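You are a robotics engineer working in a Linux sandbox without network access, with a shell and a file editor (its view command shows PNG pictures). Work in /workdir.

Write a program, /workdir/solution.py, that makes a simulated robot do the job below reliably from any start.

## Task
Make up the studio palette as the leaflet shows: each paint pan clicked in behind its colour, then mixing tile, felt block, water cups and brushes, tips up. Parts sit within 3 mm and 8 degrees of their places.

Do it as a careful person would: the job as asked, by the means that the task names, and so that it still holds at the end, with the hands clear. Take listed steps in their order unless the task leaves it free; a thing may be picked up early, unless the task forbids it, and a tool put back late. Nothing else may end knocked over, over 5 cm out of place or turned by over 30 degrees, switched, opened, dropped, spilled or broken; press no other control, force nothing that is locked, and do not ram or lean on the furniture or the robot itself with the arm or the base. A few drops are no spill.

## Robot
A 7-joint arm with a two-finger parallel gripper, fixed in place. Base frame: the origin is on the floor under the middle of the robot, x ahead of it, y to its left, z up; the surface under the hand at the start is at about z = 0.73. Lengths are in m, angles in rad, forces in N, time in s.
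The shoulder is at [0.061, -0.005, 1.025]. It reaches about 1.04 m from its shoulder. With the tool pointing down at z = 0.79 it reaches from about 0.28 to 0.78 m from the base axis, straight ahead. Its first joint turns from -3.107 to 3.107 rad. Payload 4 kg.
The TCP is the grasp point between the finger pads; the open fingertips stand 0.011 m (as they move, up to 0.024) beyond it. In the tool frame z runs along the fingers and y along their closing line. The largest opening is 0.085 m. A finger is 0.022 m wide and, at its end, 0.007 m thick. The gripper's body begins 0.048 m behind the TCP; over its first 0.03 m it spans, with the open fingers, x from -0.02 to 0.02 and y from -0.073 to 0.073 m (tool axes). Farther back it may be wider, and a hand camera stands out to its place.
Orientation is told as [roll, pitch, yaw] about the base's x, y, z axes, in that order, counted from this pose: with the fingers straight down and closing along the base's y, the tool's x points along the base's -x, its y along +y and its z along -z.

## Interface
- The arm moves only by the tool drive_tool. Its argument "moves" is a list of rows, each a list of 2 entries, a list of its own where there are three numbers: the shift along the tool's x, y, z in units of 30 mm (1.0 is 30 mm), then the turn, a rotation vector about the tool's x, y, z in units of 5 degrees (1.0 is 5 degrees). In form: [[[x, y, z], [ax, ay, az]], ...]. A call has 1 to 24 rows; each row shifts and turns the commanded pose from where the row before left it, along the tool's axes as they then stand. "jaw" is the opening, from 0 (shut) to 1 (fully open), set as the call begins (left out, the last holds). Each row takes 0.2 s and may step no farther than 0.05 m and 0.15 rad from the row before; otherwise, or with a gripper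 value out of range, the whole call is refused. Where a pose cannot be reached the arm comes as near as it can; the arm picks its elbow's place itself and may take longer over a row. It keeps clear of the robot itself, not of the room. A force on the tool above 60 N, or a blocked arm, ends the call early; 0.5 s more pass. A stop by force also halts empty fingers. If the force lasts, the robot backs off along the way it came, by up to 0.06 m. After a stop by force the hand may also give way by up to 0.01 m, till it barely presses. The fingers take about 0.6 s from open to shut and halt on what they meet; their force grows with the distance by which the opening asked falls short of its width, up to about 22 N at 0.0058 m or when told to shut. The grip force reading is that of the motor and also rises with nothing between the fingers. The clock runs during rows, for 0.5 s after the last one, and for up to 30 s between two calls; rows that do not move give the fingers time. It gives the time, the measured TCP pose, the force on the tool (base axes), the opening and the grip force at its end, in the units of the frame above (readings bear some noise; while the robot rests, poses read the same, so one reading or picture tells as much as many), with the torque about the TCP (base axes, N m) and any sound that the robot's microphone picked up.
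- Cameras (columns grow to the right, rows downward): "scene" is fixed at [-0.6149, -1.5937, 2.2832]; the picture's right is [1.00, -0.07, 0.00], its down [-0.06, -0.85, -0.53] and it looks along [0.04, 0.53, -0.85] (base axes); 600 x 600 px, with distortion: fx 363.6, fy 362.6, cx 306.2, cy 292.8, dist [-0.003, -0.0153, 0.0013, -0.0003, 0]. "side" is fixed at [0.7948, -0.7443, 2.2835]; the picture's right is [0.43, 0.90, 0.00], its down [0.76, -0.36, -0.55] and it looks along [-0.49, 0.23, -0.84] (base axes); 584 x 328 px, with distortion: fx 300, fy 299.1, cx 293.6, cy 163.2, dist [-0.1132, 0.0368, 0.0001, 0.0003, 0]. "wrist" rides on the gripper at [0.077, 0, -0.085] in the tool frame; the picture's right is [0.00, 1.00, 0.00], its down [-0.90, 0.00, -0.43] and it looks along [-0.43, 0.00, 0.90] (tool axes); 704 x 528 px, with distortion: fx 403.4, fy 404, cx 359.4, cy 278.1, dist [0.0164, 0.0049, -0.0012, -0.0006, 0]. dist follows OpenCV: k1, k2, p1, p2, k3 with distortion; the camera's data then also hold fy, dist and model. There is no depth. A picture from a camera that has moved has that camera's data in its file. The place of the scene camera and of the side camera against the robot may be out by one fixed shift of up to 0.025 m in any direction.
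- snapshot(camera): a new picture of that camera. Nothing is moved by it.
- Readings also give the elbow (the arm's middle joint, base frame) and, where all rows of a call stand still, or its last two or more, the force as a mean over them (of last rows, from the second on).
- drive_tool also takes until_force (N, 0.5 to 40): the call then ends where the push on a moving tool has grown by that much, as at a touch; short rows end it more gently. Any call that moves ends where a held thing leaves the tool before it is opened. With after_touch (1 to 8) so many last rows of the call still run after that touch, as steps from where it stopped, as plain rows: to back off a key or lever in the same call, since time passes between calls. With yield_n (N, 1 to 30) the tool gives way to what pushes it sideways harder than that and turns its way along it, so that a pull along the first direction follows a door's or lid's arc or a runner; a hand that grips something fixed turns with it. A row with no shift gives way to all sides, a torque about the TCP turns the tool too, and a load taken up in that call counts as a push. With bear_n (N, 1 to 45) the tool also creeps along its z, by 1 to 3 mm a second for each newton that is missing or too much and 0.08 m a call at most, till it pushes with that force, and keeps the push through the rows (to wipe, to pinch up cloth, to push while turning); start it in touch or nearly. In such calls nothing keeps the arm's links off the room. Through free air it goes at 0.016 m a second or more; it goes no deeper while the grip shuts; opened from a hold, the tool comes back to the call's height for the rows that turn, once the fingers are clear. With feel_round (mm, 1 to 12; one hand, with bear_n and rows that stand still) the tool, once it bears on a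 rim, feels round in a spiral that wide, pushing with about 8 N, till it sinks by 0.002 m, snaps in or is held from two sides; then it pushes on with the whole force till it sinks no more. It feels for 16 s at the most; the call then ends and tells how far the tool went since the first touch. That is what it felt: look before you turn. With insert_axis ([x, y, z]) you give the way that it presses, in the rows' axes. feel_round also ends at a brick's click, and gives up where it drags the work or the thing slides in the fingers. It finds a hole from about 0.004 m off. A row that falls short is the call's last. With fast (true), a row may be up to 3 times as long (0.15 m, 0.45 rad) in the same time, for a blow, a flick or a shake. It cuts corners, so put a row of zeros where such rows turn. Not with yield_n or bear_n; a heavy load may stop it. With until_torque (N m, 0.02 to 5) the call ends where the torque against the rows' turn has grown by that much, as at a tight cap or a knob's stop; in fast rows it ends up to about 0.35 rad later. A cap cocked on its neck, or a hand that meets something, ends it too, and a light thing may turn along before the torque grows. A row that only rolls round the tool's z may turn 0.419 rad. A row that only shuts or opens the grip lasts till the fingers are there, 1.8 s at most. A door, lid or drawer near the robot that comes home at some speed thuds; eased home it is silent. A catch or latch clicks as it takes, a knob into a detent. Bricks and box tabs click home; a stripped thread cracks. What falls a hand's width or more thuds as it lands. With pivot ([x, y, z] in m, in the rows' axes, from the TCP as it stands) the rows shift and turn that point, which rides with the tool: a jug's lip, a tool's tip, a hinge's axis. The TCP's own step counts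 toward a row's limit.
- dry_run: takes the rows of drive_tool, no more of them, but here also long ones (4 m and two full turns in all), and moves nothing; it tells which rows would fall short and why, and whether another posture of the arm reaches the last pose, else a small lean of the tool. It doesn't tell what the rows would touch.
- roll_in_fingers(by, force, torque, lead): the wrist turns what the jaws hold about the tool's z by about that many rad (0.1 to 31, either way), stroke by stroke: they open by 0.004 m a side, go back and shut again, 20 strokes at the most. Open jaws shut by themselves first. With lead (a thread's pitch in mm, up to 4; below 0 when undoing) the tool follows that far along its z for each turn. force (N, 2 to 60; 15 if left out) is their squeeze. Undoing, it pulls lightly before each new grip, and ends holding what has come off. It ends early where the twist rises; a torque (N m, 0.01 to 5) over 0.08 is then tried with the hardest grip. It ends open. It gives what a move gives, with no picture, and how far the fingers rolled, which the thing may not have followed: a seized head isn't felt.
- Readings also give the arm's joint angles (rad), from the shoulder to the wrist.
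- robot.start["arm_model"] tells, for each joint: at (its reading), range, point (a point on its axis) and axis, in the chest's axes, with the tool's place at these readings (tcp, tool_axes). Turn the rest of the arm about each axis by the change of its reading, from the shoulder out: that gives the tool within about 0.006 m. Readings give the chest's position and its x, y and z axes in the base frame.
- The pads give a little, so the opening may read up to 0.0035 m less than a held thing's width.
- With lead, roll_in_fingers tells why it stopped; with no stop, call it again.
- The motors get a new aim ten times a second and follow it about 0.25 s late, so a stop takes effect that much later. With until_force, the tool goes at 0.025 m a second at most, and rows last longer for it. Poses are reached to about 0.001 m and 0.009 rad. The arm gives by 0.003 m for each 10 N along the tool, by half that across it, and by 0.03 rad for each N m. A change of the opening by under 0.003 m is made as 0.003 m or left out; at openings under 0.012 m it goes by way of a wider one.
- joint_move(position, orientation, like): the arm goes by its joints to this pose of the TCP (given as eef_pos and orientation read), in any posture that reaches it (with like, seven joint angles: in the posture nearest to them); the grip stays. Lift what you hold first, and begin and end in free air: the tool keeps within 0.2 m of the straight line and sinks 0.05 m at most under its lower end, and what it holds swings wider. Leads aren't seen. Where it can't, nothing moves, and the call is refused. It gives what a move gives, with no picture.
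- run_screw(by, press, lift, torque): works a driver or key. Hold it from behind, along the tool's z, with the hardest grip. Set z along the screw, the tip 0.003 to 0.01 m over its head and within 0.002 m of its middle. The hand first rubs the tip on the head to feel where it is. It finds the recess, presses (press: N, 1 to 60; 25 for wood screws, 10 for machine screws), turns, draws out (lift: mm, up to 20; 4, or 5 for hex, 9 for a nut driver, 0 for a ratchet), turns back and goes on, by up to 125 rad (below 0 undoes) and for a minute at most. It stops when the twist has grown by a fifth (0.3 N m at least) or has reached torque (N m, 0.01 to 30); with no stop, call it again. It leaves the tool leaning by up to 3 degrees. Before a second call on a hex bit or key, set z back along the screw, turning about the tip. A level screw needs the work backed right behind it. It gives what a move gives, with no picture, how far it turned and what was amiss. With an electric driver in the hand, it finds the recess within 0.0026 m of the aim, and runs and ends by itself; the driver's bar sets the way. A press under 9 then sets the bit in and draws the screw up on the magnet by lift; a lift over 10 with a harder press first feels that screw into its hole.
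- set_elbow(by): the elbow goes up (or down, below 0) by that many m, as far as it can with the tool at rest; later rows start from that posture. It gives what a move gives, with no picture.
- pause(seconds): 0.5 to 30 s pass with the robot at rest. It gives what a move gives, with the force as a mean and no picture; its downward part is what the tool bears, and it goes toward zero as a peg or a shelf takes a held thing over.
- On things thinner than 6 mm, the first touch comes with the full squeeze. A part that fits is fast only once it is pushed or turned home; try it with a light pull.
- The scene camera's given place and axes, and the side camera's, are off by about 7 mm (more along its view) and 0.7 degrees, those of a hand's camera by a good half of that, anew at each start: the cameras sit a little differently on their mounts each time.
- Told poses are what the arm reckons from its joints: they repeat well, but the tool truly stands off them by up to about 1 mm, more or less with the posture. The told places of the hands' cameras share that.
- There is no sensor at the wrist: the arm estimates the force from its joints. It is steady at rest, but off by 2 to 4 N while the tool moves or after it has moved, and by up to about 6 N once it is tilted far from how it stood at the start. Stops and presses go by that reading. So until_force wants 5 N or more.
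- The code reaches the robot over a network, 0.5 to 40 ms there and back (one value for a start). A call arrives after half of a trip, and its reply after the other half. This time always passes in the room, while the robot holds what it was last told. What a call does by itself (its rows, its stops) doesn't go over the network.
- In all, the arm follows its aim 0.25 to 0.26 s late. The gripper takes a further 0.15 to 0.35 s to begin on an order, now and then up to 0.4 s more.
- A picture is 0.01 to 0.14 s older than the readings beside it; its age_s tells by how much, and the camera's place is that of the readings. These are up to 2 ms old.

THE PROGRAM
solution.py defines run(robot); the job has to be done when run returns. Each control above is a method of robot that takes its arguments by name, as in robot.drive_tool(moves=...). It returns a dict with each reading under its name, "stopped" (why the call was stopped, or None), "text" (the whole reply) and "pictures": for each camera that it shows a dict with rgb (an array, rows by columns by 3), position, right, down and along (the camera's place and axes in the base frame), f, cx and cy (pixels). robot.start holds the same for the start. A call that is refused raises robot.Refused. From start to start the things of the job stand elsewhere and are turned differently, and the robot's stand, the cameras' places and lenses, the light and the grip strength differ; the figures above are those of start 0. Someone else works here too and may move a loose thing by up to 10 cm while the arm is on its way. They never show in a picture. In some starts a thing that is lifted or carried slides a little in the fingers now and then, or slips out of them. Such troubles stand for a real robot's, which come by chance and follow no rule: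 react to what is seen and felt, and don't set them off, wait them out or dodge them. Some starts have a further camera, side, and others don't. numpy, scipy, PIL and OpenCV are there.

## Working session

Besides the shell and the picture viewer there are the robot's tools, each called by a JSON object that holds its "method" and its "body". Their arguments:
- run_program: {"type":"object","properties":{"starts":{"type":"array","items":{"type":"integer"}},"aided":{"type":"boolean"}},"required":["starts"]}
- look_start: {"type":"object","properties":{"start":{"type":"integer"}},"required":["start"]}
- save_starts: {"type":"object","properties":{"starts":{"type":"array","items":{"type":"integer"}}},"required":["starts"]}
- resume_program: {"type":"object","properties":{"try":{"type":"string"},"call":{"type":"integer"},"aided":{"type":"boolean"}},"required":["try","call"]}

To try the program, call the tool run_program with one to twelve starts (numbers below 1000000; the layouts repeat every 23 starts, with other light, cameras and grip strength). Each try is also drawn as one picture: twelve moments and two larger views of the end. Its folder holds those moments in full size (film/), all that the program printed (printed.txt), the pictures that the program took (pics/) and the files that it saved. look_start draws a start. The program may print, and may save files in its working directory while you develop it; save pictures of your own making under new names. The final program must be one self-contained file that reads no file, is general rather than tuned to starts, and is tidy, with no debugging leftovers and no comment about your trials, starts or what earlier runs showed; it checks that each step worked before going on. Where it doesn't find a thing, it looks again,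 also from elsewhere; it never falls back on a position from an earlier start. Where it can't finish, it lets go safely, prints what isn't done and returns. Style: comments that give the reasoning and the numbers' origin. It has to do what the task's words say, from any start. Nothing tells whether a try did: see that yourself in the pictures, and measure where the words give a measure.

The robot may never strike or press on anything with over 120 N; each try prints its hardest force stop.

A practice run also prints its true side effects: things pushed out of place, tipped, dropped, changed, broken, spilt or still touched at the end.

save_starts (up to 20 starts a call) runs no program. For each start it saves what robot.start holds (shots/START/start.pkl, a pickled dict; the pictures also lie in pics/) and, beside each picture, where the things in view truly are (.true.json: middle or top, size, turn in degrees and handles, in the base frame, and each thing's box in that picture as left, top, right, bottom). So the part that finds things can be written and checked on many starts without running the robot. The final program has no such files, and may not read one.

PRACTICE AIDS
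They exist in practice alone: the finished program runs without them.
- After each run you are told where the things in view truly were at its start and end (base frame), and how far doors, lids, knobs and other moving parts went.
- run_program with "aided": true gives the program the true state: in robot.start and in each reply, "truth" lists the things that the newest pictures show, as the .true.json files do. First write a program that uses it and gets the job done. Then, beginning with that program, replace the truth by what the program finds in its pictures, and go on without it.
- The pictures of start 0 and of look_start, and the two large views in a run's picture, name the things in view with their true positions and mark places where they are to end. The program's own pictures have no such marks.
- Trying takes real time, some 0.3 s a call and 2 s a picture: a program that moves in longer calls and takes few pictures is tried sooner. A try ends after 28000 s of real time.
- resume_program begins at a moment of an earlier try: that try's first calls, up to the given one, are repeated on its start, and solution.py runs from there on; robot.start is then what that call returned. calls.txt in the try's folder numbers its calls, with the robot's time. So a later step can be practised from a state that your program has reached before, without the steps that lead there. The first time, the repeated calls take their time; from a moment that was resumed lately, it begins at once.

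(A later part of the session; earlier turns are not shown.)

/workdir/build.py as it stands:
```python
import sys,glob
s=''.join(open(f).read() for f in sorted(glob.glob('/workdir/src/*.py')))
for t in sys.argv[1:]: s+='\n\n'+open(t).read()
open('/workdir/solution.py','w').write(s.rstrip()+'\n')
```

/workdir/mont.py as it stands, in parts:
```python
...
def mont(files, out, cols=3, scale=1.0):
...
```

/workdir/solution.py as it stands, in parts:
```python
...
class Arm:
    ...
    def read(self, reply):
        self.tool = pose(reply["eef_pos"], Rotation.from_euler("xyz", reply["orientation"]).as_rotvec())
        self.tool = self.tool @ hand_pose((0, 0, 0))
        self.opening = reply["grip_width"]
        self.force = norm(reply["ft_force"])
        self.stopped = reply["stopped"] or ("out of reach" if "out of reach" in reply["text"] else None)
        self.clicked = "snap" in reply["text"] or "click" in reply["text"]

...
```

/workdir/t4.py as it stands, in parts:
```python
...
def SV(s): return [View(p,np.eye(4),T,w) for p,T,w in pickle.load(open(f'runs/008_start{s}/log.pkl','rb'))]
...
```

```bash
cd /workdir; cat src/g_bench.py
```

```text
# ---------------------------------------------------------------------------
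# The bench: where things are, how to look at them, and how to get about without touching them

DESK = 0.73                             # as told; the palette is touched for the exact height
FLOORS = np.array([0, 4, 8]) * MM       # the desk, the pans' tray and the board of the other parts
HEADROOM = 26 * MM                      # over the palette's top; clears its holder and the brush rack
HIGH, LOW = 0.22, 0.11                  # heights of the TCP over the desk for looking
# Spots to look at, as (distance, bearing): together they cover the desk as far as the arm reaches.
LOOKOUTS = [(0.6, 2), (0.67, 30), (0.64, -24), (0.46, -25), (0.46, 25), (0.7, 5), (0.6, 55), (0.6, -52)]
PIXEL_GRID = np.array(list(itertools.product(range(50, 700, 100), range(50, 400, 100))))


@dataclass(eq=False)
class Part:
    kind: Kind
    name: str
    seat: np.ndarray            # its foot when it is home, in the palette's frame
    colour: np.ndarray = None   # a pan's tone: at first that of its swatch
    frame: np.ndarray = None    # where it was last seen
    lost: bool = True
    placed: bool = False


def kit_parts():
    """All parts in the leaflet's order. Each pocket lies right behind its swatch."""
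    def part(kind, name, hole, yaw=0.0):
        return Part(kind, name, level_pose(hole - UP * kind.depth, yaw))

    def numbered(kind, holes, yaw=0.0):
        return [part(kind, f"{kind.name} {number}", hole, yaw) for number, hole in enumerate(holes, 1)]

    return (numbered(PAN, POCKETS, np.pi / 2) + [part(TILE, TILE.name, TILE_RECESS), part(FELT, FELT.name, FELT_RECESS)]
            + numbered(CUP, CUP_RECESSES) + numbered(BRUSH, BRUSH_HOLES))


class Bench:
    def __init__(self, robot):
        self.robot = robot
        self.arm = Arm(robot)
        self.mount = np.eye(4)
        self.desk = DESK
        self.palette = None
        self.parts = kit_parts()
        self.load = None        # the part in the hand
        self.held = None        # its pose in the tool's frame

    # -- what is where

    def frame_of(self, part):
        if part is self.load:
            return self.arm.tool @ self.held
        return self.palette @ part.seat if part.placed else part.frame

    def others(self, part=None):
        """The parts that stand at known places, apart from this one and the one in the hand."""
        return [other for other in self.parts if not other.lost and other not in (part, self.load)]

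    def obstacles(self, part=None):
        """Points on all that the hand has to keep clear of."""
        clouds = [np.zeros((1, 3))]
        if self.palette is not None:
            clouds += [put(self.palette, HOLDER_POINTS), put(self.palette, RIM_POINTS)]
        for other in self.others(part):
            clouds.append(put(self.frame_of(other), other.kind.points()))
        return np.vstack(clouds)

    def on_palette(self, place):
        return np.all(np.abs(put(inv(self.palette), place)[:2]) < PALETTE_SIZE[:2] / 2)

    # -- getting about

    def route(self, goal, opening):
        """The lowest clear way up, across and down to a pose; it may swing in toward the robot."""
        start, boxes, points = self.arm.aim, hand_boxes(opening), self.obstacles()
        corners = np.vstack([box_corners(*box) for box in boxes])
        riders = [(np.eye(4), boxes)]
        if self.load:
            corners = np.vstack([corners, put(self.held, self.load.kind.corners())])
            riders.append((self.held, self.load.kind.corners()[None, [0, -1]]))
        halfway = halfway_between(start, goal)
        inward = -unit(halfway[:3, 3] * [1, 1, 0])
        lowest = min((corners @ tool[2, :3]).min() for tool in (start, halfway, goal))
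        first = max(self.desk + PALETTE_SIZE[2] + HEADROOM - lowest, start[2, 3], goal[2, 3])
        for height, swing in itertools.product(first + np.arange(12) * 15 * MM, (0, 0.05, 0.1)):
            way = [at_height(tool, height) for tool in (start, shifted(halfway, swing * inward), goal)]
            poses = [between(a, b, share) for a, b in zip(way, way[1:]) for share in np.linspace(0, 1, 12)]
            if all(clearance(tool @ offset, shape, points) > 8 * MM for tool in poses for offset, shape in riders):
                break
        return way + [goal]

    def travel(self, goal, opening=None):
        """Rises first and sinks last, with a halt at both corners, which the arm would else cut."""
        arm = self.arm
        up, halfway, over, goal = self.route(goal, max(arm.opening, opening or 0))
        pace = 30 * MM if self.load else 45 * MM
        legs = [dict(goals=[up], pace=pace / 2), dict(goals=[halfway, over], pace=pace, opening=opening),
                dict(goals=[goal], pace=pace / 2)]
        for leg in legs:
            goals = leg.pop("goals")
            if len(goals) > 1 or abs(goals[0][2, 3] - arm.aim[2, 3]) > 0.5 * MM:
                arrived = arm.move(*goals, rest=1, **leg)
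                self.check_load()
                if not arrived:
                    raise Trouble(f"the arm stopped on its way ({arm.stopped})")

    def check_load(self):
        """The pads give by up to 3.5 mm, so fingers that have shut further are empty."""
        if self.load and (self.arm.opening < self.load.kind.size[1] - 4.5 * MM or "left" in (self.arm.stopped or "")):
            part, part.frame, part.lost = self.load, self.frame_of(self.load), True
            self.load = None
            raise Trouble(f"{part.name} is no longer between the fingers")

    # -- looking

    def look(self):
        picture = self.robot.snapshot(camera="wrist")["pictures"]["wrist"]
        return View(picture, self.mount, self.arm.tool, self.arm.opening)

    def look_at(self, place, height, turn=0.0):
        """A picture with the place about 15 degrees ahead of the camera, well clear of the fingers."""
        heading = bearing_of(place) - 15 * DEG - turn
        ahead = 0.077 - np.tan(15 * DEG) * (height + 0.085)
        spot = np.array(place[:2]) + ahead * np.array([np.cos(heading), np.sin(heading)])
        spot *= np.clip(norm(spot), 0.36, 0.7) / norm(spot)
        self.travel(hand_pose((*spot, self.desk + height), heading), None if self.load else 70 * MM)
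        return self.look()

    @staticmethod
    def lookouts():
        return [distance * np.array([np.cos(bearing * DEG), np.sin(bearing * DEG)]) for distance, bearing in LOOKOUTS]

    def in_front(self, view, part, frame):
        """The fingers, and the other parts that lie nearer to the camera than this pose."""
        def distance(other, at):
            return norm(view.eye_in(at) - UP * other.kind.size[2] / 2)

        near = [other for other in self.others(part) if distance(other, self.frame_of(other)) < distance(part, frame)]
        return view.hand + [put(self.frame_of(other), other.kind.corners()) for other in near]

    # -- the palette

    def fit_palette(self, view, guess, doubt):
        bodies = [put(guess @ part.seat if part.placed else self.frame_of(part), part.kind.corners())
                  for part in self.parts if not part.lost]
        return fit_outline(view, palette_outline, guess, doubt, view.hand + bodies)

    def spot_palette(self, view):
        """The swatches repeat every 35 mm, so the search also answers one swatch to the side; the
        fit of the whole outline tells which answer is right."""
        found = search_plane(view, np.vstack([STRIP_EDGES, SWATCH_EDGES]), self.desk + PALETTE_SIZE[2],
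                             np.arange(-180, 180, 2) * DEG, 2 * MM, 6)
        fits = [self.fit_palette(view, guess, doubts(5, 5, 0.6, 3)) for guess, _ in found]
        return max(fits, key=lambda fit: fit.agreement * min(fit.in_view, 0.5), default=Fit(None, 0, 0))

    def find_palette(self):
        """Searches the desk. A palette seen from aside only counts after a look at its middle."""
        places = self.lookouts() if self.palette is None else [self.palette[:2, 3]] + self.lookouts()
        for place in places:
            for _ in range(3):
                fit = self.spot_palette(self.look_at(place, HIGH - 0.03))
                if fit.agreement < 0.45:
                    break
                if fit.agreement > 0.7 and norm(fit.frame[:2, 3] - place) < 0.08:
                    self.set_palette(fit.frame)
                    return
                place = fit.frame[:2, 3]
        raise Trouble("the palette is nowhere to be seen")

    def set_palette(self, frame):
        self.palette = level_pose((*frame[:2, 3], self.desk + PALETTE_SIZE[2]), yaw_of(frame))

    def track_palette(self, view):
        """The palette's pose as this very picture has it, or None if it has been moved away."""
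        fit = self.fit_palette(view, self.palette, doubts(2, 1, 0.3, 0.7))
        if fit.agreement < 0.7:
            return None
        self.set_palette(fit.frame)
        return fit.frame

    def calibrate(self):
        """Finds how the camera truly sits on the hand. The palette must stay put while the hand
        turns about over it; that leaves the height open, which one light touch settles."""
        for _ in range(4):
            self.find_palette()
            sightings = []
            for turn in (160 * DEG, 80 * DEG, 0.0):
                view = self.look_at(self.palette[:2, 3], HIGH - 0.05, turn)
                sightings.append((view, self.spot_palette(view), 0.6 * MM))
            if not self.solve_mount(sightings, self.desk + PALETTE_SIZE[2], 4 * MM):
                continue
            top, view = self.touch_palette()
            sightings.append((view, self.spot_palette(view), 0.25 * MM))
            if self.solve_mount(sightings, top, 0.1 * MM):
                view, fit, _ = sightings[2]
                for pan, swatch in zip(self.parts, SWATCHES):
                    pan.colour = tone(view.colour(fit.frame @ pose(swatch), (18 * MM, 6 * MM)))
                return
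        raise Trouble("the views of the palette do not agree with each other")

    def touch_palette(self):
        """Feels the bare wood between pockets and cups; gives its height and a close picture."""
        arm, opening = self.arm, 14 * MM
        tips = put(self.palette, np.array([77, -23, 0]) * MM)
        heading = min(wrap(yaw_of(self.palette) + np.pi / 2), bearing_of(tips) - 5 * DEG)
        touching = hand_pose(tips + UP * finger_reach(opening), heading)
        self.travel(shifted(touching, UP * 30 * MM), opening)
        view = self.look()
        if arm.move(shifted(touching, -UP * 20 * MM), pace=2.2 * MM, until_force=6):
            raise Trouble("the fingers did not meet the palette")
        return arm.tool[2, 3] - finger_reach(arm.opening) + arm.force / ARM_STIFFNESS, view

    def solve_mount(self, sightings, top, top_doubt):
        """Fits the camera's offset and the palette's pose to (view, fit, doubt) sightings. Keeps
        them and gives True if the sightings agree."""
        if any(fit.agreement < 0.6 for _, fit, _ in sightings):
            return False

        def misses(values):
            mount, palette = pose(values[:3], values[3:6]), level_pose(values[6:9], values[9])
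            seen = [step_between(palette, view.told @ mount @ inv(view.camera) @ fit.frame)
                    / np.repeat([doubt, 2.5e-3], 3) for view, fit, doubt in sightings]
            # The mount is told to be off by about 4 mm, more along the view, and 0.4 degrees.
            return np.concatenate(seen + [values[:6] / [5e-3, 5e-3, 10e-3, 8e-3, 8e-3, 8e-3],
                                          [(values[8] - top) / top_doubt]])

        first = np.r_[np.zeros(6), self.palette[:3, 3], yaw_of(self.palette)]
        solved = least_squares(misses, first, x_scale=1e-3)
        if np.abs(solved.fun).max() > 6:
            return False
        self.mount, self.desk = pose(solved.x[:3], solved.x[3:6]), solved.x[8] - PALETTE_SIZE[2]
        self.palette = level_pose(solved.x[6:9], solved.x[9])
        return True

    # -- the loose parts

    def sightings(self, view, kind, taken):
        """Sure fits of this kind in the picture, away from the (kind, pose) pairs already taken."""
        outline = above(brush_outline, 28 * MM) if kind is BRUSH else kind.outline
        floors = [(self.desk + FLOORS[-1], 0.5) if kind is BRUSH else (self.desk + FLOORS[1], 3)]
        if any(self.on_palette(view.point_at(pixel, self.palette[2, 3])) for pixel in PIXEL_GRID):
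            floors.append((self.palette[2, 3], 3))
        rated = []
        for number, (floor, doubt) in enumerate(floors):
            for guess, score in guesses(view, kind, floor):
                if self.on_palette(guess[:3, 3]) == (number == 1) and score + 1 > kind.sure:
                    fit = fit_outline(view, outline, guess, doubts(5, doubt, 0.2, 5), view.hand, reach=4)
                    if fit.in_view > 0.8 and score + fit.agreement > kind.sure:
                        rated.append((score + fit.agreement, fit.frame))
        found = []
        for _, frame in sorted(rated, key=lambda entry: -entry[0]):
            middle = put(frame, UP * kind.size[2] / 2)[None]
            if all(clearance(at, other.corners()[None, [0, -1]], middle) > kind.size[1] / 4 for other, at in taken):
                taken.append((kind, frame))
                found.append(frame)
        return found

    def find_parts(self):
        """Looks for all lost parts: first where they were last seen, then all over the desk, and
        closer wherever only some of a kind turn up."""
        lost = [part for part in self.parts if part.lost]
        taken = [(part.kind, self.frame_of(part)) for part in self.others()]
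        found = {kind: [] for kind in (TILE, CUP, FELT, BRUSH, PAN)}

        def missing(kind):
            return sum(part.kind is kind for part in lost) > len(found[kind])

        looks = [(part.frame[:2, 3], height, 0.0) for part in lost if part.frame is not None for height in (LOW, HIGH)]
        looks += [(place, HIGH, turn) for turn in (0.0, 70 * DEG) for place in self.lookouts()[1:] + self.lookouts()[:1]]
        while looks and any(map(missing, found)):
            place, height, turn = looks.pop(0)
            view = self.look_at(place, height, turn)
            for kind in filter(missing, found):
                frames = self.sightings(view, kind, taken)
                found[kind] += [(frame, tone(view.colour(shifted(frame, UP * kind.size[2]), kind.size[:2] * 0.6)))
                                for frame in frames]
                if len(frames) > 2 and missing(kind) and height == HIGH:
                    looks.insert(0, (np.mean(frames, axis=0)[:2, 3], LOW + 0.04, 0.0))
        for kind, seen in found.items():
            self.identify([part for part in lost if part.kind is kind], seen)

    @staticmethod
    def identify(parts, seen):
        """Shares out (pose, tone) sightings; pans go by the least total difference in colour."""
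        if not parts or not seen:
            return
        costs = [[np.sum((part.colour - colour) ** 2) if part.kind is PAN else 0 for _, colour in seen] for part in parts]
        for row, column in zip(*linear_sum_assignment(costs)):
            parts[row].frame, parts[row].colour = seen[column]
            parts[row].lost = False
```

```bash
cd /workdir; cat src/h_job.py; cat t7.py t4.py tail_survey.py; ls runs
```

```text
# ---------------------------------------------------------------------------
# The job

@dataclass
class Grip:
    """One way to have the fingers round a part: the part's pose, turned to suit, and the gap."""
    frame: np.ndarray
    opening: float
    cost: float


class Job(Bench):
    def best_grips(self, part, frame, grasp):
        """The ways to hold a part that stands at a pose, the best first: with room all the way
        down, short of the arm's full stretch, and with the camera on the robot's side."""
        kind, points, grips = part.kind, self.obstacles(part), []
        points = points[norm(points[:, :2] - frame[:2, 3], axis=1) < 0.2]
        for turn, gap in itertools.product(kind.turns(), (12 * MM, 6 * MM)):
            turned = frame @ level_pose((0, 0, 0), turn)
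            tool, opening = turned @ grasp, kind.size[1] + gap
            twist = heading_of(tool) - bearing_of(tool[:3, 3])
            stretch = self.arm.stretch(shifted(tool, UP * kind.size[2]))
            if not -205 * DEG < twist < 20 * DEG or stretch > 0.99:
                continue
            room = min((clearance(shifted(tool, UP * rise), hand_boxes(opening), points)
                        for rise in np.arange(0, 0.1, 0.02) if len(points)), default=1)
            if room > 1 * MM:
                cost = (max(0, 1 - room / (10 * MM)) ** 2 * 8 + (gap < 10 * MM) + max(0, stretch - 0.94) * 60
                        + abs(twist + 25 * DEG) / (90 * DEG))
                grips.append(Grip(turned, opening, cost))
        return sorted(grips, key=lambda grip: grip.cost)

    def plan(self, part):
        """The grasp, and the grips for taking the part and for leaving it, that the arm can follow."""
        plans = []
        for lean in part.kind.leans:
            grasp = part.kind.grasp(lean * DEG)
            for take, leave in itertools.product(self.best_grips(part, part.frame, grasp)[:4],
                                                 self.best_grips(part, self.palette @ part.seat, grasp)[:4]):
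                plans.append((take.cost + leave.cost + lean / 25, grasp, take, leave))
        for _, grasp, take, leave in sorted(plans, key=lambda plan: plan[0])[:12]:
            stops = [self.arm.aim, take.frame @ grasp, leave.frame @ grasp]
            way = [tool for a, b in zip(stops, stops[1:])
                   for tool in (shifted(halfway_between(a, b), UP * 0.05), shifted(b, UP * 0.05), b, shifted(b, UP * 0.05))]
            if self.arm.can_follow(way):
                return grasp, take, leave
        raise Trouble(f"the hand has no way to {part.name}")

    def locate(self, view, part, guess):
        """The part's exact pose. Its size in the picture tells which floor it stands on."""
        outline = above(brush_outline, 28 * MM) if part.kind is BRUSH else part.kind.outline
        bodies = self.in_front(view, part, guess)
        fit = fit_outline(view, outline, guess, doubts(4, 3, 0.3, 5), bodies, reach=10)
        floors = [self.palette[2, 3]] if self.on_palette(guess[:3, 3]) else self.desk + FLOORS
        floor = floors[-1] if part.kind is BRUSH else min(floors, key=lambda z: abs(z - fit.frame[2, 3]))
        level = level_pose((*fit.frame[:2, 3], floor), yaw_of(fit.frame))
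        fit = fit_outline(view, outline, level, doubts(3, 0.5, 0.2, 3), bodies, reach=4, start=fit.frame)
        if fit.agreement < 0.7 or fit.in_view < 0.4:
            part.lost = True
            raise Trouble(f"{part.name} is not where it was seen")
        return level_pose(fit.frame[:3, 3], yaw_of(fit.frame))

    def take(self, part, grasp, grip):
        """Looks at the part from just above, since it may have been moved, and grips it."""
        arm, kind = self.arm, part.kind
        rise = UP * (kind.size[2] - kind.tips + 28 * MM)
        self.travel(shifted(grip.frame @ grasp, rise), grip.opening)
        part.frame = self.locate(self.look(), part, grip.frame)
        tool = part.frame @ grasp
        if not arm.move(shifted(tool, rise * 0.9), tool, pace=5 * MM, until_force=8):
            part.lost = True
            raise Trouble(f"the fingers met something on their way down to {part.name}")
        arm.set_opening(0)
        if abs(arm.opening - kind.size[1]) > 3.5 * MM:
            arm.set_opening(grip.opening)
            part.lost = True
            raise Trouble(f"the fingers did not close on {part.name}")
        self.load, self.held = part, inv(arm.tool) @ part.frame

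    def see_load(self, view, height_doubt):
        """Refits the part in the hand; the pads leave it free to slide and pitch only."""
        doubt = np.array([1.5 * MM, 1 * MM, height_doubt, 0.01, 0.012, 0.01])
        fit = fit_outline(view, self.load.kind.outline, self.frame_of(self.load), doubt, view.hand)
        if fit.agreement < 0.6:
            raise Trouble(f"{self.load.name} has shifted in the fingers")
        self.held = inv(view.tool) @ fit.frame

    def insert(self, part, seat):
        """Lowers the held part into its recess, which leaves it less than 0.5 mm on each side. Part
        and palette are measured in the same picture, so the camera's errors cancel. If the part
        lands on the rim, that tells its exact height, and the next picture is read with that."""
        arm, rim = self.arm, UP * part.kind.depth
        self.travel(shifted(self.palette @ seat @ inv(self.held), rim + UP * HEADROOM))
        height_doubt = 0.4 * MM
        for attempt in range(8):
            view = self.look()
            palette = self.track_palette(view)
            if palette is None:
                raise Trouble("the palette is not where it was")
            self.see_load(view, height_doubt)
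            goal = level_pose(put(palette, seat[:3, 3]), yaw_of(palette @ seat))
            home = goal @ inv(self.held)
            if arm.move(shifted(home, rim + UP * 8 * MM), shifted(home, rim + UP * 3 * MM), pace=5 * MM, until_force=8):
                arm.move(shifted(home, -UP * 3 * MM), pace=1.2 * MM, until_force=6)
            self.check_load()
            height = self.frame_of(part)[2, 3] - goal[2, 3]
            if height < part.kind.depth - 2.5 * MM:
                return
            self.held = inv(arm.tool) @ at_height(self.frame_of(part), goal[2, 3] + part.kind.depth)
            height_doubt = 0.15 * MM
            arm.move(shifted(arm.aim, UP * 10 * MM), pace=5 * MM, rest=1)
            self.check_load()
        raise Trouble(f"{part.name} does not go into its place")

    def press(self):
        """Pushes straight down until the force rises; push fits want up to 24 N."""
        self.arm.move(shifted(self.arm.aim, -UP * 13 * MM), pace=1.2 * MM, until_force=25)

    def press_from_above(self, part):
        arm, opening = self.arm, 14 * MM
        top = self.palette @ part.seat @ pose(UP * PAN.size[2])
        tool = self.best_grips(part, top, hand_pose(UP * finger_reach(opening)))[0].frame @ hand_pose(UP * finger_reach(opening))
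        self.travel(shifted(tool, UP * 17 * MM), opening)
        arm.move(shifted(tool, -UP * 2 * MM), pace=2 * MM, until_force=6)
        self.press()

    def is_home(self, view, palette, part):
        seat = palette @ part.seat
        fit = fit_outline(view, above(part.kind.outline, part.kind.depth + MM), seat,
                          doubts(1.5, 1.5, 1, 3), self.in_front(view, part, seat))
        off = step_between(seat, fit.frame)
        return fit.agreement > 0.6 and norm(off[:2]) < 2.5 * MM and off[2] < 3 * MM

    def put_in(self, part):
        arm = self.arm
        grasp, take, leave = self.plan(part)
        seat = inv(self.palette) @ leave.frame
        self.take(part, grasp, take)
        clicks = arm.clicks
        self.insert(part, seat)
        if part.kind is PAN and arm.clicks == clicks:
            self.press()
        part.frame, self.load = self.frame_of(part), None
        arm.set_opening(leave.opening)
        arm.move(shifted(arm.aim, UP * (part.kind.size[2] - part.kind.tips + 28 * MM)), pace=15 * MM, rest=1)
        view = self.look()
        palette = self.track_palette(view)
        if palette is None or not self.is_home(view, palette, part):
            part.lost = True
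            raise Trouble(f"{part.name} is not in its place")
        part.placed = True
        for _ in range(2):
            if part.kind is PAN and arm.clicks == clicks:
                self.press_from_above(part)

    def work(self):
        self.arm.take_posture()
        self.calibrate()
        self.find_parts()
        for part in self.parts:
            for _ in range(4):
                try:
                    if part.lost:
                        self.find_parts()
                    if not part.lost:
                        self.put_in(part)
                    break
                except Trouble as trouble:
                    print(f"{part.name}: {trouble}")
                    if self.load:
                        raise
        self.look_at(self.palette[:2, 3], HIGH)


def run(robot):
    job = Job(robot)
    try:
        job.work()
    except Trouble as trouble:
        print(f"Stopped: {trouble}")
    undone = [part.name for part in job.parts if not part.placed]
    print("Not done: " + ", ".join(undone) if undone else "The palette is made up.")
from t4 import *
class B(Bench):
    def __init__(s): s.desk=.73; s.parts=kit_parts(); s.load=None; s.palette=None
for s in range(1,13):
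    V=SV(s); b=B(); f=b.spot_palette(V[1]); b.desk=f.frame[2,3]-.02; b.set_palette(f.frame)
    sw=np.array([tone(V[1].colour(f.frame@pose(w),(.018,.006))) for w in SWATCHES])
    fr=b.sightings(V[0],PAN,[]); col=np.array([tone(V[0].colour(shifted(x,UP*.016),PAN.size[:2]*.6)) for x in fr])
    C=((sw[:,None]-col[None])**2).sum(2); r,c=linear_sum_assignment(C); tot=C[r,c].sum(); alt=[]
    for i,j in zip(r,c):
        D=C.copy(); D[i,j]=99; a,bb=linear_sum_assignment(D); alt.append(D[a,bb].sum()-tot)
    o=np.min([x[:2,3] for x in fr],0)
    print(s,round(f.agreement,2),len(fr),[''.join(map(str,np.round((fr[j][:2,3]-o)/.057).astype(int))) for j in c],np.round(C[r,c].max(),2),'margin',np.round(min(alt),2),np.argmin(alt))
from dev import *
import time,sys
def SV(s): return [View(p,np.eye(4),T,w) for p,T,w in pickle.load(open(f'runs/008_start{s}/log.pkl','rb'))]
if __name__=='__main__':
    mont([SV(s)[i].rgb[:,:,::-1].astype(np.uint8) for i in (0,2) for s in (1,3,4,5,6,8,9,10)],'v/a.png',4,.7)
    names={PAN:'pan',TILE:'tile',FELT:'felt',CUP:'cup',BRUSH:'brush'}
    for s in range(1,13):
        V=SV(s); tr=truth(s); out=f'{s}: '
        for K,n in names.items():
            t=time.time(); good=[];bad=[]
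            T=np.array([x['centre'][:2] for x in tr if n in x['name'] and 'stand' not in x['name']])
            if K is PAN:
                o=[x['centre'] for x in tr if 'orange' in x['name']][0]; T=np.array([(o[0]+.058*i,o[1]+.056*j) for i in range(4) for j in range(3)])
            best=np.zeros(len(T))
            for v in V:
                for f in spot(v,K,.73):
                    d=norm(T-f.frame[:2,3],axis=1)
                    if f.in_view<.75: continue
                    if d.min()<.012: best[d.argmin()]=max(best[d.argmin()],f.agreement)
                    elif abs(f.frame[2,3]-.737)<.022: bad.append((round(f.agreement,2),*np.round(f.frame[:3,3],2).tolist()))
            out+=f'{n} min {best.min():.2f} bad {max(bad,default=0)} {time.time()-t:.0f}s | '
        print(out.replace('np.float64',''))
import pickle
def run(robot):
    a=Arm(robot); log=[]
    for r,b in ((.66,30),(.6,3),(.63,-23),(.5,-23)):
        b*=DEG
        a.move(hand_pose((r*np.cos(b),r*np.sin(b),.95),b-10*DEG),rest=2)
        p=robot.snapshot(camera='wrist')
        log.append((p['pictures']['wrist'],a.tool,a.opening))
    pickle.dump(log,open('log.pkl','wb'))
003_start1
004_start0
005_start0
006_start0
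007_start0
008_start1
008_start10
008_start11
008_start12
008_start2
008_start3
008_start4
008_start5
008_start6
008_start7
008_start8
008_start9
```

```bash
cd /workdir; cat mont.py; python -c "
from t4 import *
mont([SV(s)[1].rgb[:,:,::-1].astype(np.uint8) for s in (1,2,3,4,5,6)],'v/a.png',3,.7)
"
```

```text
import sys, cv2, numpy as np
def mont(files, out, cols=3, scale=1.0):
    ims=[cv2.imread(f) if isinstance(f,str) else f for f in files]
    h=max(i.shape[0] for i in ims); w=max(i.shape[1] for i in ims)
    rows=(len(ims)+cols-1)//cols
    M=np.zeros((rows*h,cols*w,3),np.uint8)
    for k,i in enumerate(ims):
        M[k//cols*h:k//cols*h+i.shape[0],k%cols*w:k%cols*w+i.shape[1]]=i
    if scale!=1: M=cv2.resize(M,None,fx=scale,fy=scale,interpolation=cv2.INTER_AREA if scale<1 else cv2.INTER_CUBIC)
    cv2.imwrite(out,M)
if __name__=='__main__':
    mont(sys.argv[4:],sys.argv[1],int(sys.argv[2]),float(sys.argv[3]))
```

View /workdir/v/a.png

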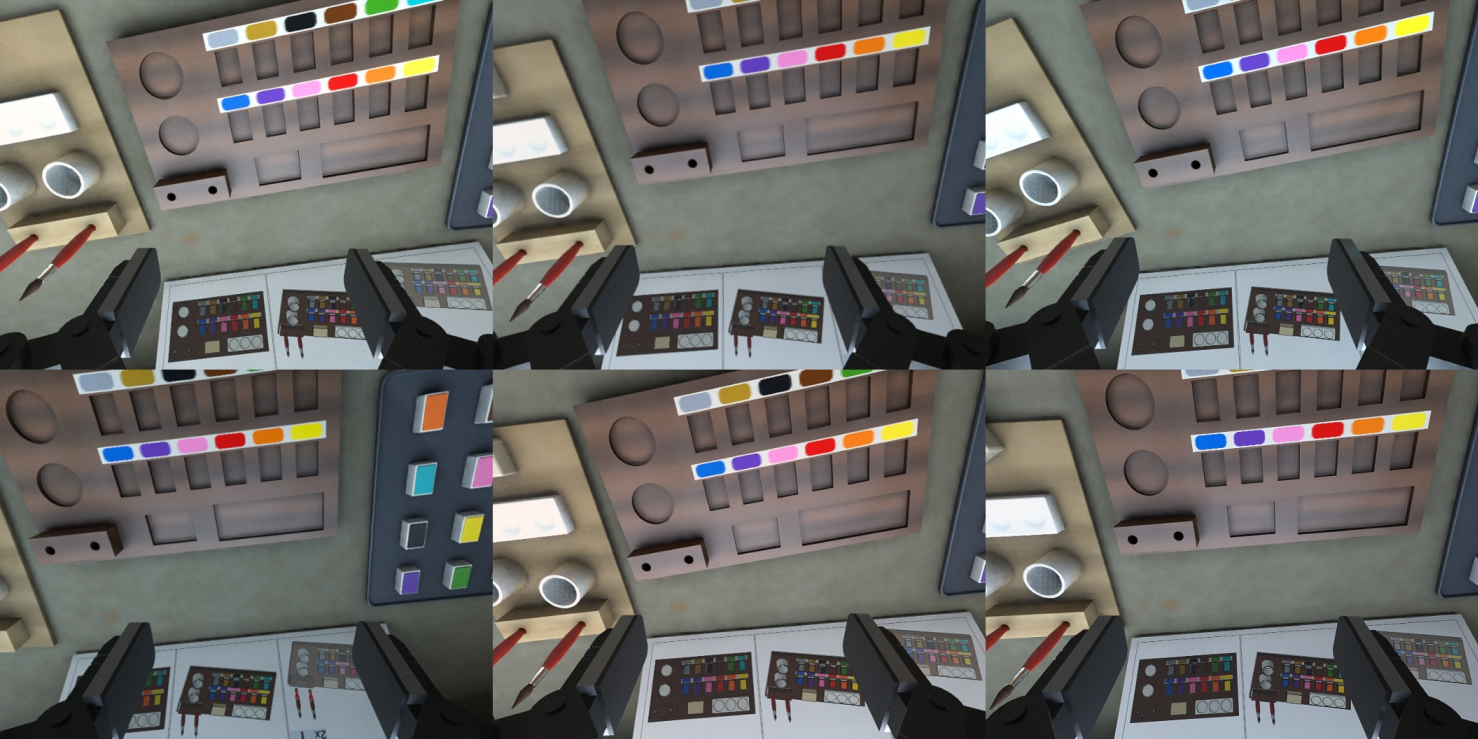

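```bash
cd /workdir; python build.py tail_dev.py; python -c "import ast;ast.parse(open('solution.py').read())"
```

```text
(no output)
```

{"method": "run_program", "body": {"starts": [0], "aided": true}}

```text
start 0: the program ran to its end; ended at 554 s after 355 calls; force stops 0; side effects: none; picture: runs/009_start0/film.png
truly, at the start (base frame, m): studio palette middle [0.566, 0.063, 0.751], turned -93.0 degrees; water cup middle [0.666, -0.184, 0.757], turned -23.0 degrees; mop brush middle [0.709, -0.196, 0.805], turned -95.0 degrees; water cup middle [0.64, -0.265, 0.757], turned -95.0 degrees; mop brush middle [0.703, -0.266, 0.805], turned -95.0 degrees; mixing tile middle [0.583, -0.221, 0.746], turned -95.0 degrees; felt blotting block middle [0.511, -0.195, 0.749], turned -20.0 degrees; yellow paint pan middle [0.644, 0.36, 0.742], turned -90.0 degrees; orange paint pan middle [0.528, 0.304, 0.742], turned -90.0 degrees; red paint pan middle [0.702, 0.416, 0.742], turned -90.0 degrees; pink paint pan middle [0.586, 0.36, 0.742], turned -90.0 degrees; purple paint pan middle [0.702, 0.304, 0.742], turned -90.0 degrees; blue paint pan middle [0.528, 0.416, 0.742], turned -90.0 degrees; teal paint pan middle [0.586, 0.304, 0.742], turned -90.0 degrees; green paint pan middle [0.702, 0.36, 0.742], turned -90.0 degrees; brown paint pan middle [0.528, 0.36, 0.742], turned -90.0 degrees
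truly, at the end (base frame, m): studio palette middle [0.566, 0.063, 0.751], turned -93.0 degrees; water cup middle [0.509, -0.049, 0.763], turned -32.0 degrees; mop brush middle [0.623, -0.074, 0.817], turned -84.0 degrees; water cup middle [0.567, -0.052, 0.763], turned -106.0 degrees; mop brush middle [0.625, -0.029, 0.817], turned -83.0 degrees; mixing tile middle [0.629, 0.146, 0.752], turned -92.0 degrees; felt blotting block middle [0.625, 0.042, 0.755], turned -92.0 degrees; yellow paint pan middle [0.58, 0.188, 0.752], turned -92.0 degrees; orange paint pan middle [0.578, 0.153, 0.752], turned -93.0 degrees; red paint pan middle [0.576, 0.118, 0.752], turned -93.0 degrees; pink paint pan middle [0.575, 0.083, 0.752], turned -92.0 degrees; purple paint pan middle [0.573, 0.048, 0.752], turned -92.0 degrees; blue paint pan middle [0.572, 0.013, 0.752], turned -92.0 degrees; teal paint pan middle [0.524, 0.19, 0.752], turned -92.0 degrees; green paint pan middle [0.522, 0.155, 0.752], turned -93.0 degrees; brown paint pan middle [0.52, 0.12, 0.752], turned -92.0 degrees
mixing tile: mixing tile is not where it was seen
The palette is made up.
```

View /workdir/runs/009_start0/film.png

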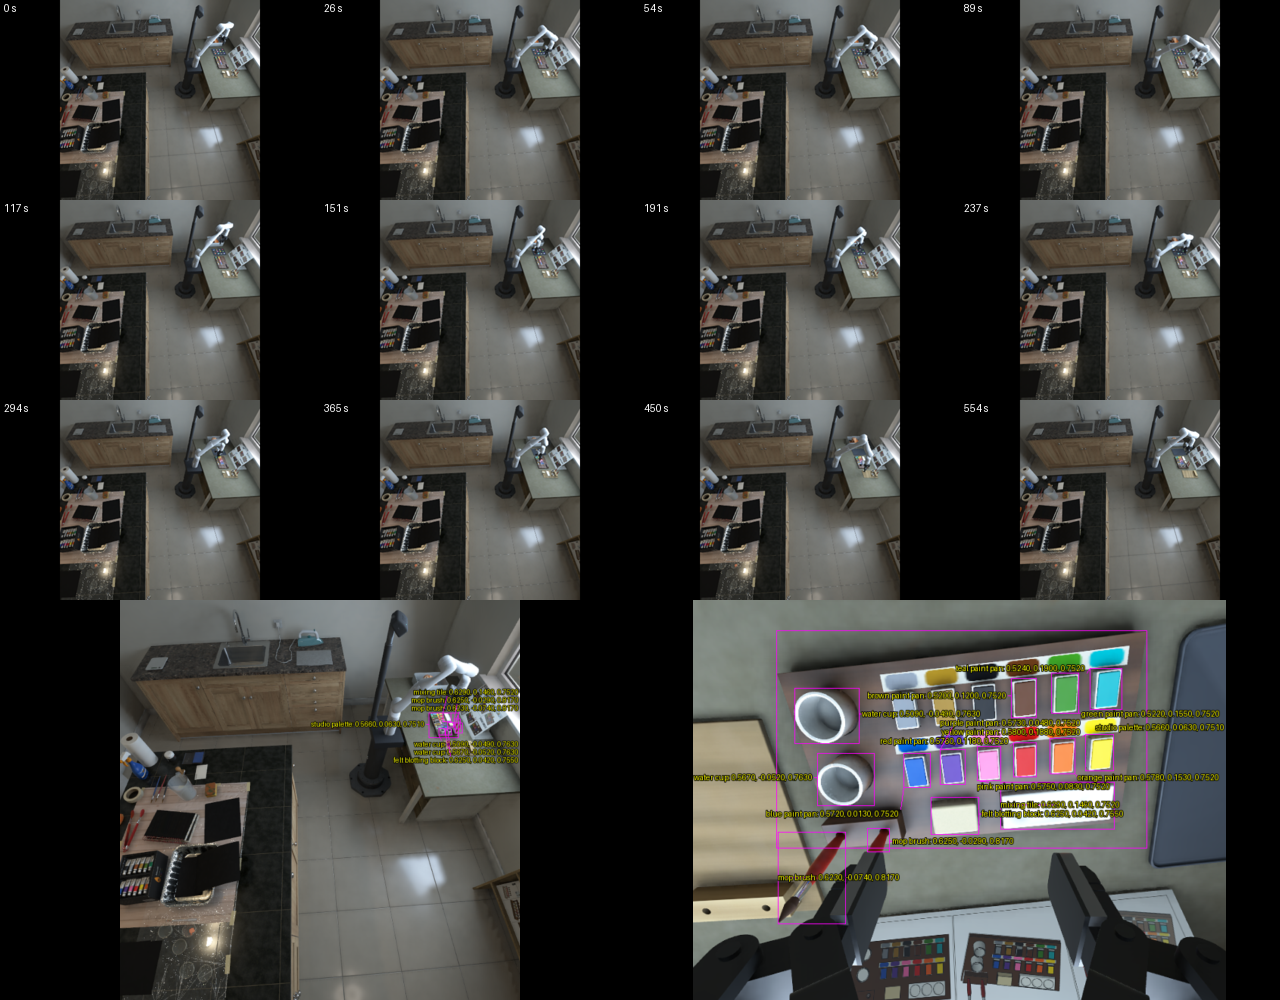

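```bash
cd /workdir; ls runs/009_start0; wc runs/009_start0/trace.txt; head -90 runs/009_start0/trace.txt | cut -c1-230
```

```text
calls.txt
film
film.png
pics
printed.txt
solution.py
trace.txt
views.pkl
  540  9620 54898 runs/009_start0/trace.txt
  #1 t1.7 joint 0 {} [451.1, 214.9, 1000.0] [0.2, -0.1, -3.3] F [1.2, 0.0, 0.0] w 85.2 0.2 j [-0.09, 1.56, 1.22, 2.55] 
  #2 t3.8 drive 7 {'jaw': 0.82} [603.7, 19.8, 1000.3] [-0.2, 0.3, -12.6] F [-1.4, -0.7, -1.1] w 70.3 0.1 j [0.02, 1.17, 1.38, 2.9] 
  #3 t5.3 drive 5 {} [603.2, 20.5, 919.6] [-0.2, -0.1, -13.1] F [0.4, 0.0, 1.4] w 70.3 0.1 j [0.01, 1.34, 1.15, 2.88] 
  #4 PICTURE
spot_palette ([566.7, 64.6, 744.5], -92.5, 0.7) 0.99 0.72
  #5 t13.1 drive 23 {'jaw': 0.82} [557.9, 62.5, 919.6] [-0.1, 0.1, -168.5] F [0.8, -2.0, -0.2] w 70.3 0.1 j [0.71, 1.52, 1.15, 0.45] 
  #6 t14.0 drive 2 {} [558.2, 62.5, 899.7] [-0.1, 0.0, -168.5] F [-0.3, -1.0, -0.1] w 70.3 0.0 j [0.7, 1.55, 1.1, 0.47] 
  #7 PICTURE
spot_palette ([566.1, 61.9, 744.1], -92.6, 0.5) 0.96 0.96
  #8 t19.8 drive 13 {'jaw': 0.82} [567.2, 55.6, 899.7] [0.2, -0.1, -88.6] F [-0.3, -0.5, 0.4] w 70.3 0.1 j [0.32, 1.52, 1.04, 1.66] 
  #9 PICTURE
spot_palette ([567.7, 63.3, 744.1], -92.6, 0.6) 0.98 0.79
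  #10 t25.5 drive 13 {'jaw': 0.82} [575.0, 63.4, 899.2] [0.0, 0.0, -8.4] F [0.1, -0.8, 0.8] w 70.3 0.1 j [-0.04, 1.47, 1.05, 2.85] 
  #11 PICTURE
spot_palette ([566.8, 64.9, 744.3], -92.6, 0.6) 0.98 0.97
mount True [-0.7, -0.3, -5.1, -8.9, -3.1, -1.5] top 750.0 ([566.2, 63.5, 749.3], -92.6, 0.0) [[0.1, -0.0, -0.1, -0.7, 1.6, 0.0], [-0.1, -0.0, -0.1, 0.2, 1.1, -0.2], [0.0, 0.1, 0.1, 0.1, 1.7, 0.1]]
  #12 t29.2 drive 3 {'jaw': 0.16} [539.4, -12.6, 900.2] [-0.1, -0.3, -6.5] F [-0.5, 0.9, 0.7] w 13.9 0.0 j [-0.24, 1.61, 0.98, 2.92] 
  #13 t30.9 drive 6 {} [539.1, -12.5, 803.5] [-0.2, -0.2, -6.5] F [-0.3, -0.6, 0.5] w 13.9 0.0 j [-0.31, 1.71, 0.75, 2.79] 
  #14 PICTURE
  #15 t34.5 drive 23 {'until_force': 6} [539.9, -12.4, 774.4] [-0.2, -0.2, -6.5] F [0.9, 0.1, 2.8] w 13.9 0.0 j [-0.3, 1.72, 0.69, 2.77] stopped in row 15: the force on the tool changed by as much as was asked; the commanded po
spot_palette ([564.5, 28.2, 749.2], -92.5, 0.2) 0.72 0.51
mount False [-0.7, -0.3, -5.1, -8.9, -3.1, -1.5] top 751.1 ([566.2, 63.5, 749.3], -92.6, 0.0) [[0.1, -0.0, -0.1, -0.7, 1.6, 0.0], [-0.1, -0.0, -0.1, 0.2, 1.1, -0.2], [0.0, 0.1, 0.1, 0.1, 1.7, 0.1], [35.3, -0.0, -0.2, 1.6, 3.1, 1.4
  #16 t38.7 drive 8 {} [539.5, -12.2, 919.2] [-0.2, -0.2, -6.5] F [0.2, -0.8, -1.7] w 13.9 0.1 j [-0.41, 1.58, 1.05, 2.84] 
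  #17 t39.8 drive 3 {'jaw': 0.82} [569.4, 63.3, 918.6] [-0.1, 0.2, -8.5] F [0.1, -1.0, -0.3] w 70.1 0.0 j [-0.38, 1.45, 1.11, 2.68] 
  #18 PICTURE
spot_palette ([566.4, 63.1, 749.2], -92.6, 0.1) 0.98 0.97
  #19 t47.7 drive 23 {'jaw': 0.82} [557.6, 61.5, 919.3] [-0.1, 0.1, -168.8] F [0.7, -0.6, 0.8] w 70.1 0.2 j [0.32, 1.52, 1.08, 0.24] 
  #20 t48.6 drive 2 {} [557.4, 61.4, 898.9] [-0.1, 0.1, -168.7] F [0.5, -1.1, 0.5] w 70.1 0.0 j [0.31, 1.55, 1.03, 0.25] 
  #21 PICTURE
spot_palette ([566.0, 63.4, 749.1], -92.6, 0.1) 0.95 0.96
  #22 t54.5 drive 13 {'jaw': 0.82} [566.2, 54.1, 899.8] [-0.2, -0.1, -88.6] F [-0.1, -0.5, 0.1] w 70.1 0.0 j [-0.04, 1.5, 1.03, 1.47] 
  #23 PICTURE
spot_palette ([566.1, 63.5, 749.1], -92.5, 0.0) 0.99 0.77
  #24 t60.4 drive 13 {'jaw': 0.82} [575.2, 61.8, 899.2] [-0.1, 0.0, -8.5] F [-1.2, -0.8, 0.0] w 70.1 0.0 j [-0.4, 1.46, 1.08, 2.66] 
  #25 PICTURE
spot_palette ([565.8, 63.7, 749.0], -92.6, 0.1) 0.99 0.95
mount True [-0.9, -0.4, -4.8, -9.2, -2.8, -1.2] top 749.3 ([565.9, 63.5, 748.8], -92.6, 0.0) [[-0.1, 0.0, 0.0, -1.5, 1.2, -0.3], [0.1, 0.1, 0.0, 0.2, 0.6, 0.6], [-0.0, -0.1, -0.1, -1.4, 1.7, -0.3]]
  #26 t64.8 drive 3 {'jaw': 0.16} [539.2, -12.5, 899.6] [-0.1, -0.1, -6.4] F [0.9, 0.7, -0.5] w 14.4 0.0 j [-0.42, 1.61, 1.0, 2.82] 
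  #27 t66.6 drive 6 {} [538.3, -12.8, 803.2] [-0.1, -0.1, -6.4] F [-0.6, 0.0, 2.1] w 14.4 0.1 j [-0.35, 1.71, 0.76, 2.76] 
  #28 PICTURE
  #29 t70.4 drive 23 {'until_force': 6} [538.9, -12.4, 774.3] [-0.1, -0.1, -6.4] F [-0.1, -0.4, 2.9] w 14.4 0.1 j [-0.33, 1.72, 0.7, 2.74] stopped in row 16: the force on the tool changed by as much as was asked; the commanded po
spot_palette ([566.3, 63.2, 749.0], -92.6, 0.1) 0.99 0.45
mount True [-0.9, 0.5, -6.7, -8.9, -2.0, -4.4] top 751.0 ([566.0, 63.5, 751.0], -92.4, 0.0) [[-0.0, -0.0, -0.1, -1.4, 2.0, -0.3], [0.0, 0.0, -0.1, -0.5, 0.9, 0.5], [-0.1, -0.2, -0.2, -1.8, 1.0, -0.3], [0.0, 0.0, 0.1, 1.3, 1.3, 0.1
  #30 t75.0 drive 9 {} [538.9, -12.1, 951.2] [-0.1, -0.1, -6.3] F [0.7, -0.4, -1.4] w 14.4 0.1 j [-0.47, 1.52, 1.14, 2.84] 
  #31 t77.5 drive 9 {'jaw': 0.82} [575.5, 333.4, 950.5] [-0.2, 0.1, 15.0] F [0.2, -0.8, 0.0] w 70.1 0.1 j [-0.51, 0.92, 1.44, 2.62] 
  #32 PICTURE
  #33 t88.9 drive 15 {'jaw': 0.82} [581.1, -258.0, 951.3] [-0.1, 0.2, -39.0] F [-0.1, -0.4, 0.6] w 70.1 0.1 j [-0.27, 1.1, 1.33, 2.8] 
  #34 PICTURE
  #35 t95.4 drive 7 {'jaw': 0.82} [412.7, -191.0, 951.1] [-0.2, -0.1, -40.0] F [0.9, -1.3, -0.1] w 70.1 0.1 j [-0.33, 1.79, 1.03, 2.81] 
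  #36 PICTURE
  #37 t98.2 drive 11 {'jaw': 0.82} [412.0, 194.0, 950.2] [0.0, -0.1, 10.1] F [-0.6, -1.1, 0.3] w 70.1 0.0 j [-0.69, 1.78, 1.06, 2.52] 
  #38 PICTURE
  #39 t100.5 drive 9 {'jaw': 0.82} [693.2, 61.1, 950.9] [-0.2, 0.0, -10.2] F [-0.6, -1.0, 0.6] w 70.1 0.2 j [-0.47, 0.79, 1.5, 2.7] 
  #40 PICTURE
  #41 t104.9 drive 15 {'jaw': 0.82} [341.6, 487.5, 950.5] [-0.1, 0.1, 39.9] F [0.3, 0.1, 0.6] w 70.1 0.1 j [-0.68, 1.18, 1.35, 2.48] 
  #42 PICTURE
  #43 t110.3 drive 23 {'jaw': 0.82} [368.0, -468.8, 951.6] [0.1, -0.1, -67.0] F [-0.2, 0.5, -0.3] w 70.1 0.0 j [-0.1, 1.2, 1.27, 2.92] 
  #44 PICTURE
  #45 t114.6 drive 15 {'jaw': 0.82} [594.1, 22.1, 951.4] [-0.3, 0.2, -13.0] F [0.8, 0.2, 0.3] w 70.1 0.1 j [-0.4, 1.3, 1.24, 2.68] 
  #46 PICTURE
  #47 t117.2 drive 9 {'jaw': 0.82} [576.4, 339.1, 950.8] [0.0, -0.2, -55.0] F [-0.6, -1.0, -0.5] w 70.1 0.0 j [-0.21, 0.91, 1.41, 1.52] 
  #48 PICTURE
  #49 t121.6 drive 15 {'jaw': 0.82} [586.2, -255.1, 951.9] [0.0, 0.0, -108.8] F [-1.2, -0.7, -0.2] w 70.1 0.1 j [0.02, 1.09, 1.32, 1.7] 
  #50 PICTURE
part paint pan 1 False ([645.4, 360.6, 732.4], 0.6, 0.0) TRUE yellow paint pan [0.644, 0.36, 0.742] -90.0 0 [0.734, 0.75]
part paint pan 2 False ([528.8, 303.8, 731.3], 0.1, 0.1) TRUE orange paint pan [0.528, 0.304, 0.742] -90.0 0 [0.734, 0.75]
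part paint pan 3 False ([702.4, 416.4, 734.8], 0.5, 0.0) TRUE red paint pan [0.702, 0.416, 0.742] -90.0 0 [0.734, 0.75]
part paint pan 4 False ([587.1, 360.6, 731.6], 0.7, 0.0) TRUE pink paint pan [0.586, 0.36, 0.742] -90.0 0 [0.734, 0.75]
part paint pan 5 False ([702.3, 304.2, 735.3], -0.3, 0.0) TRUE purple paint pan [0.702, 0.304, 0.742] -90.0 0 [0.734, 0.75]
part paint pan 6 False ([528.3, 416.4, 734.0], 0.2, 0.1) TRUE blue paint pan [0.528, 0.416, 0.742] -90.0 0 [0.734, 0.75]
part paint pan 7 False ([586.6, 304.0, 733.6], 0.2, 0.0) TRUE teal paint pan [0.586, 0.304, 0.742] -90.0 0 [0.734, 0.75]
part paint pan 8 False ([703.2, 360.6, 733.8], 0.5, 0.0) TRUE green paint pan [0.702, 0.36, 0.742] -90.0 0 [0.734, 0.75]
part paint pan 9 False ([528.6, 360.4, 732.2], 0.2, 0.0) TRUE brown paint pan [0.528, 0.36, 0.742] -90.0 0 [0.734, 0.75]
part paint pan 10 False ([644.7, 304.1, 734.1], 0.8, 0.1) TRUE yellow paint pan [0.644, 0.36, 0.742] -90.0 0 [0.734, 0.75]
part paint pan 11 False ([586.6, 416.7, 733.3], 0.3, 0.0) TRUE pink paint pan [0.586, 0.36, 0.742] -90.0 0 [0.734, 0.75]
part paint pan 12 False ([644.4, 416.3, 734.6], 0.5, 0.0) TRUE yellow paint pan [0.644, 0.36, 0.742] -90.0 0 [0.734, 0.75]
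part mixing tile False ([587.6, -224.0, 724.5], 85.4, 0.0) TRUE mixing tile [0.583, -0.221, 0.746] -95.0 0 [0.738, 0.754]
part felt block False ([511.4, -194.5, 738.0], -19.7, 0.0) TRUE felt blotting block [0.511, -0.195, 0.749] -20.0 0 [0.738, 0.76]
part water cup 1 False ([641.1, -265.1, 739.0], 2.0, 0.1) TRUE water cup [0.64, -0.265, 0.757] -95.0 0 [0.738, 0.776]
part water cup 2 False ([666.8, -183.9, 738.8], -3.1, 0.1) TRUE water cup [0.666, -0.184, 0.757] -23.0 0 [0.738, 0.776]
part brush 1 False ([710.2, -195.5, 738.9], -0.3, 0.0) TRUE mop brush [0.709, -0.196, 0.805] -95.0 0 [0.738, 0.873]
part brush 2 False ([704.2, -265.1, 739.0], -1.2, 0.1) TRUE mop brush [0.703, -0.266, 0.805] -95.0 0 [0.738, 0.873]
===== paint pan 1 real 171s
plan lean 0.0 [(0.6, 32.0, np.float64(0.13)), (-2.4, 32.0, np.float64(0.79))]
  #52 t125.8 drive 17 {'jaw': 0.38} [645.0, 361.6, 950.5] [-0.2, 0.2, 0.5] F [-0.3, -1.4, -0.1] w 31.9 0.0 j [-0.35, 0.27, 1.75, 2.55] 
  #53 t128.0 drive 8 {} [645.1, 361.0, 800.5] [-0.2, 0.1, 0.4] F [-0.8, 0.0, -0.6] w 31.9 0.0 j [-0.35, 0.67, 1.33, 2.47] 
  #54 PICTURE
locate ([643.9, 360.4, 734.6], 0.1, 0.0) moved [-1.6, -0.1, 2.2, -0.3, -0.1, -8.1] d=[-0.2, 0.0, -0.4, -0.7, 0.1, 0.6] ag 1.00 iv 1.00 TRUE yellow paint pan [0.644, 0.36, 0.742] -90.0 0 [0.734, 0.75]
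  #55 t130.2 drive 8 {'until_force': 8} [643.5, 360.5, 765.2] [-0.2, 0.2, 0.4] F [-0.3, -0.4, 2.0] w 31.9 0.0 j [-0.34, 0.71, 1.26, 2.46] 
  #56 t131.5 drive 1 {'jaw': 0.0} [643.6, 360.6, 765.5] [-0.2, 0.1, 0.4] F [-0.2, -0.2, 2.1] w 19.9 21.7 j [-0.34, 0.71, 1.26, 2.46] 
```

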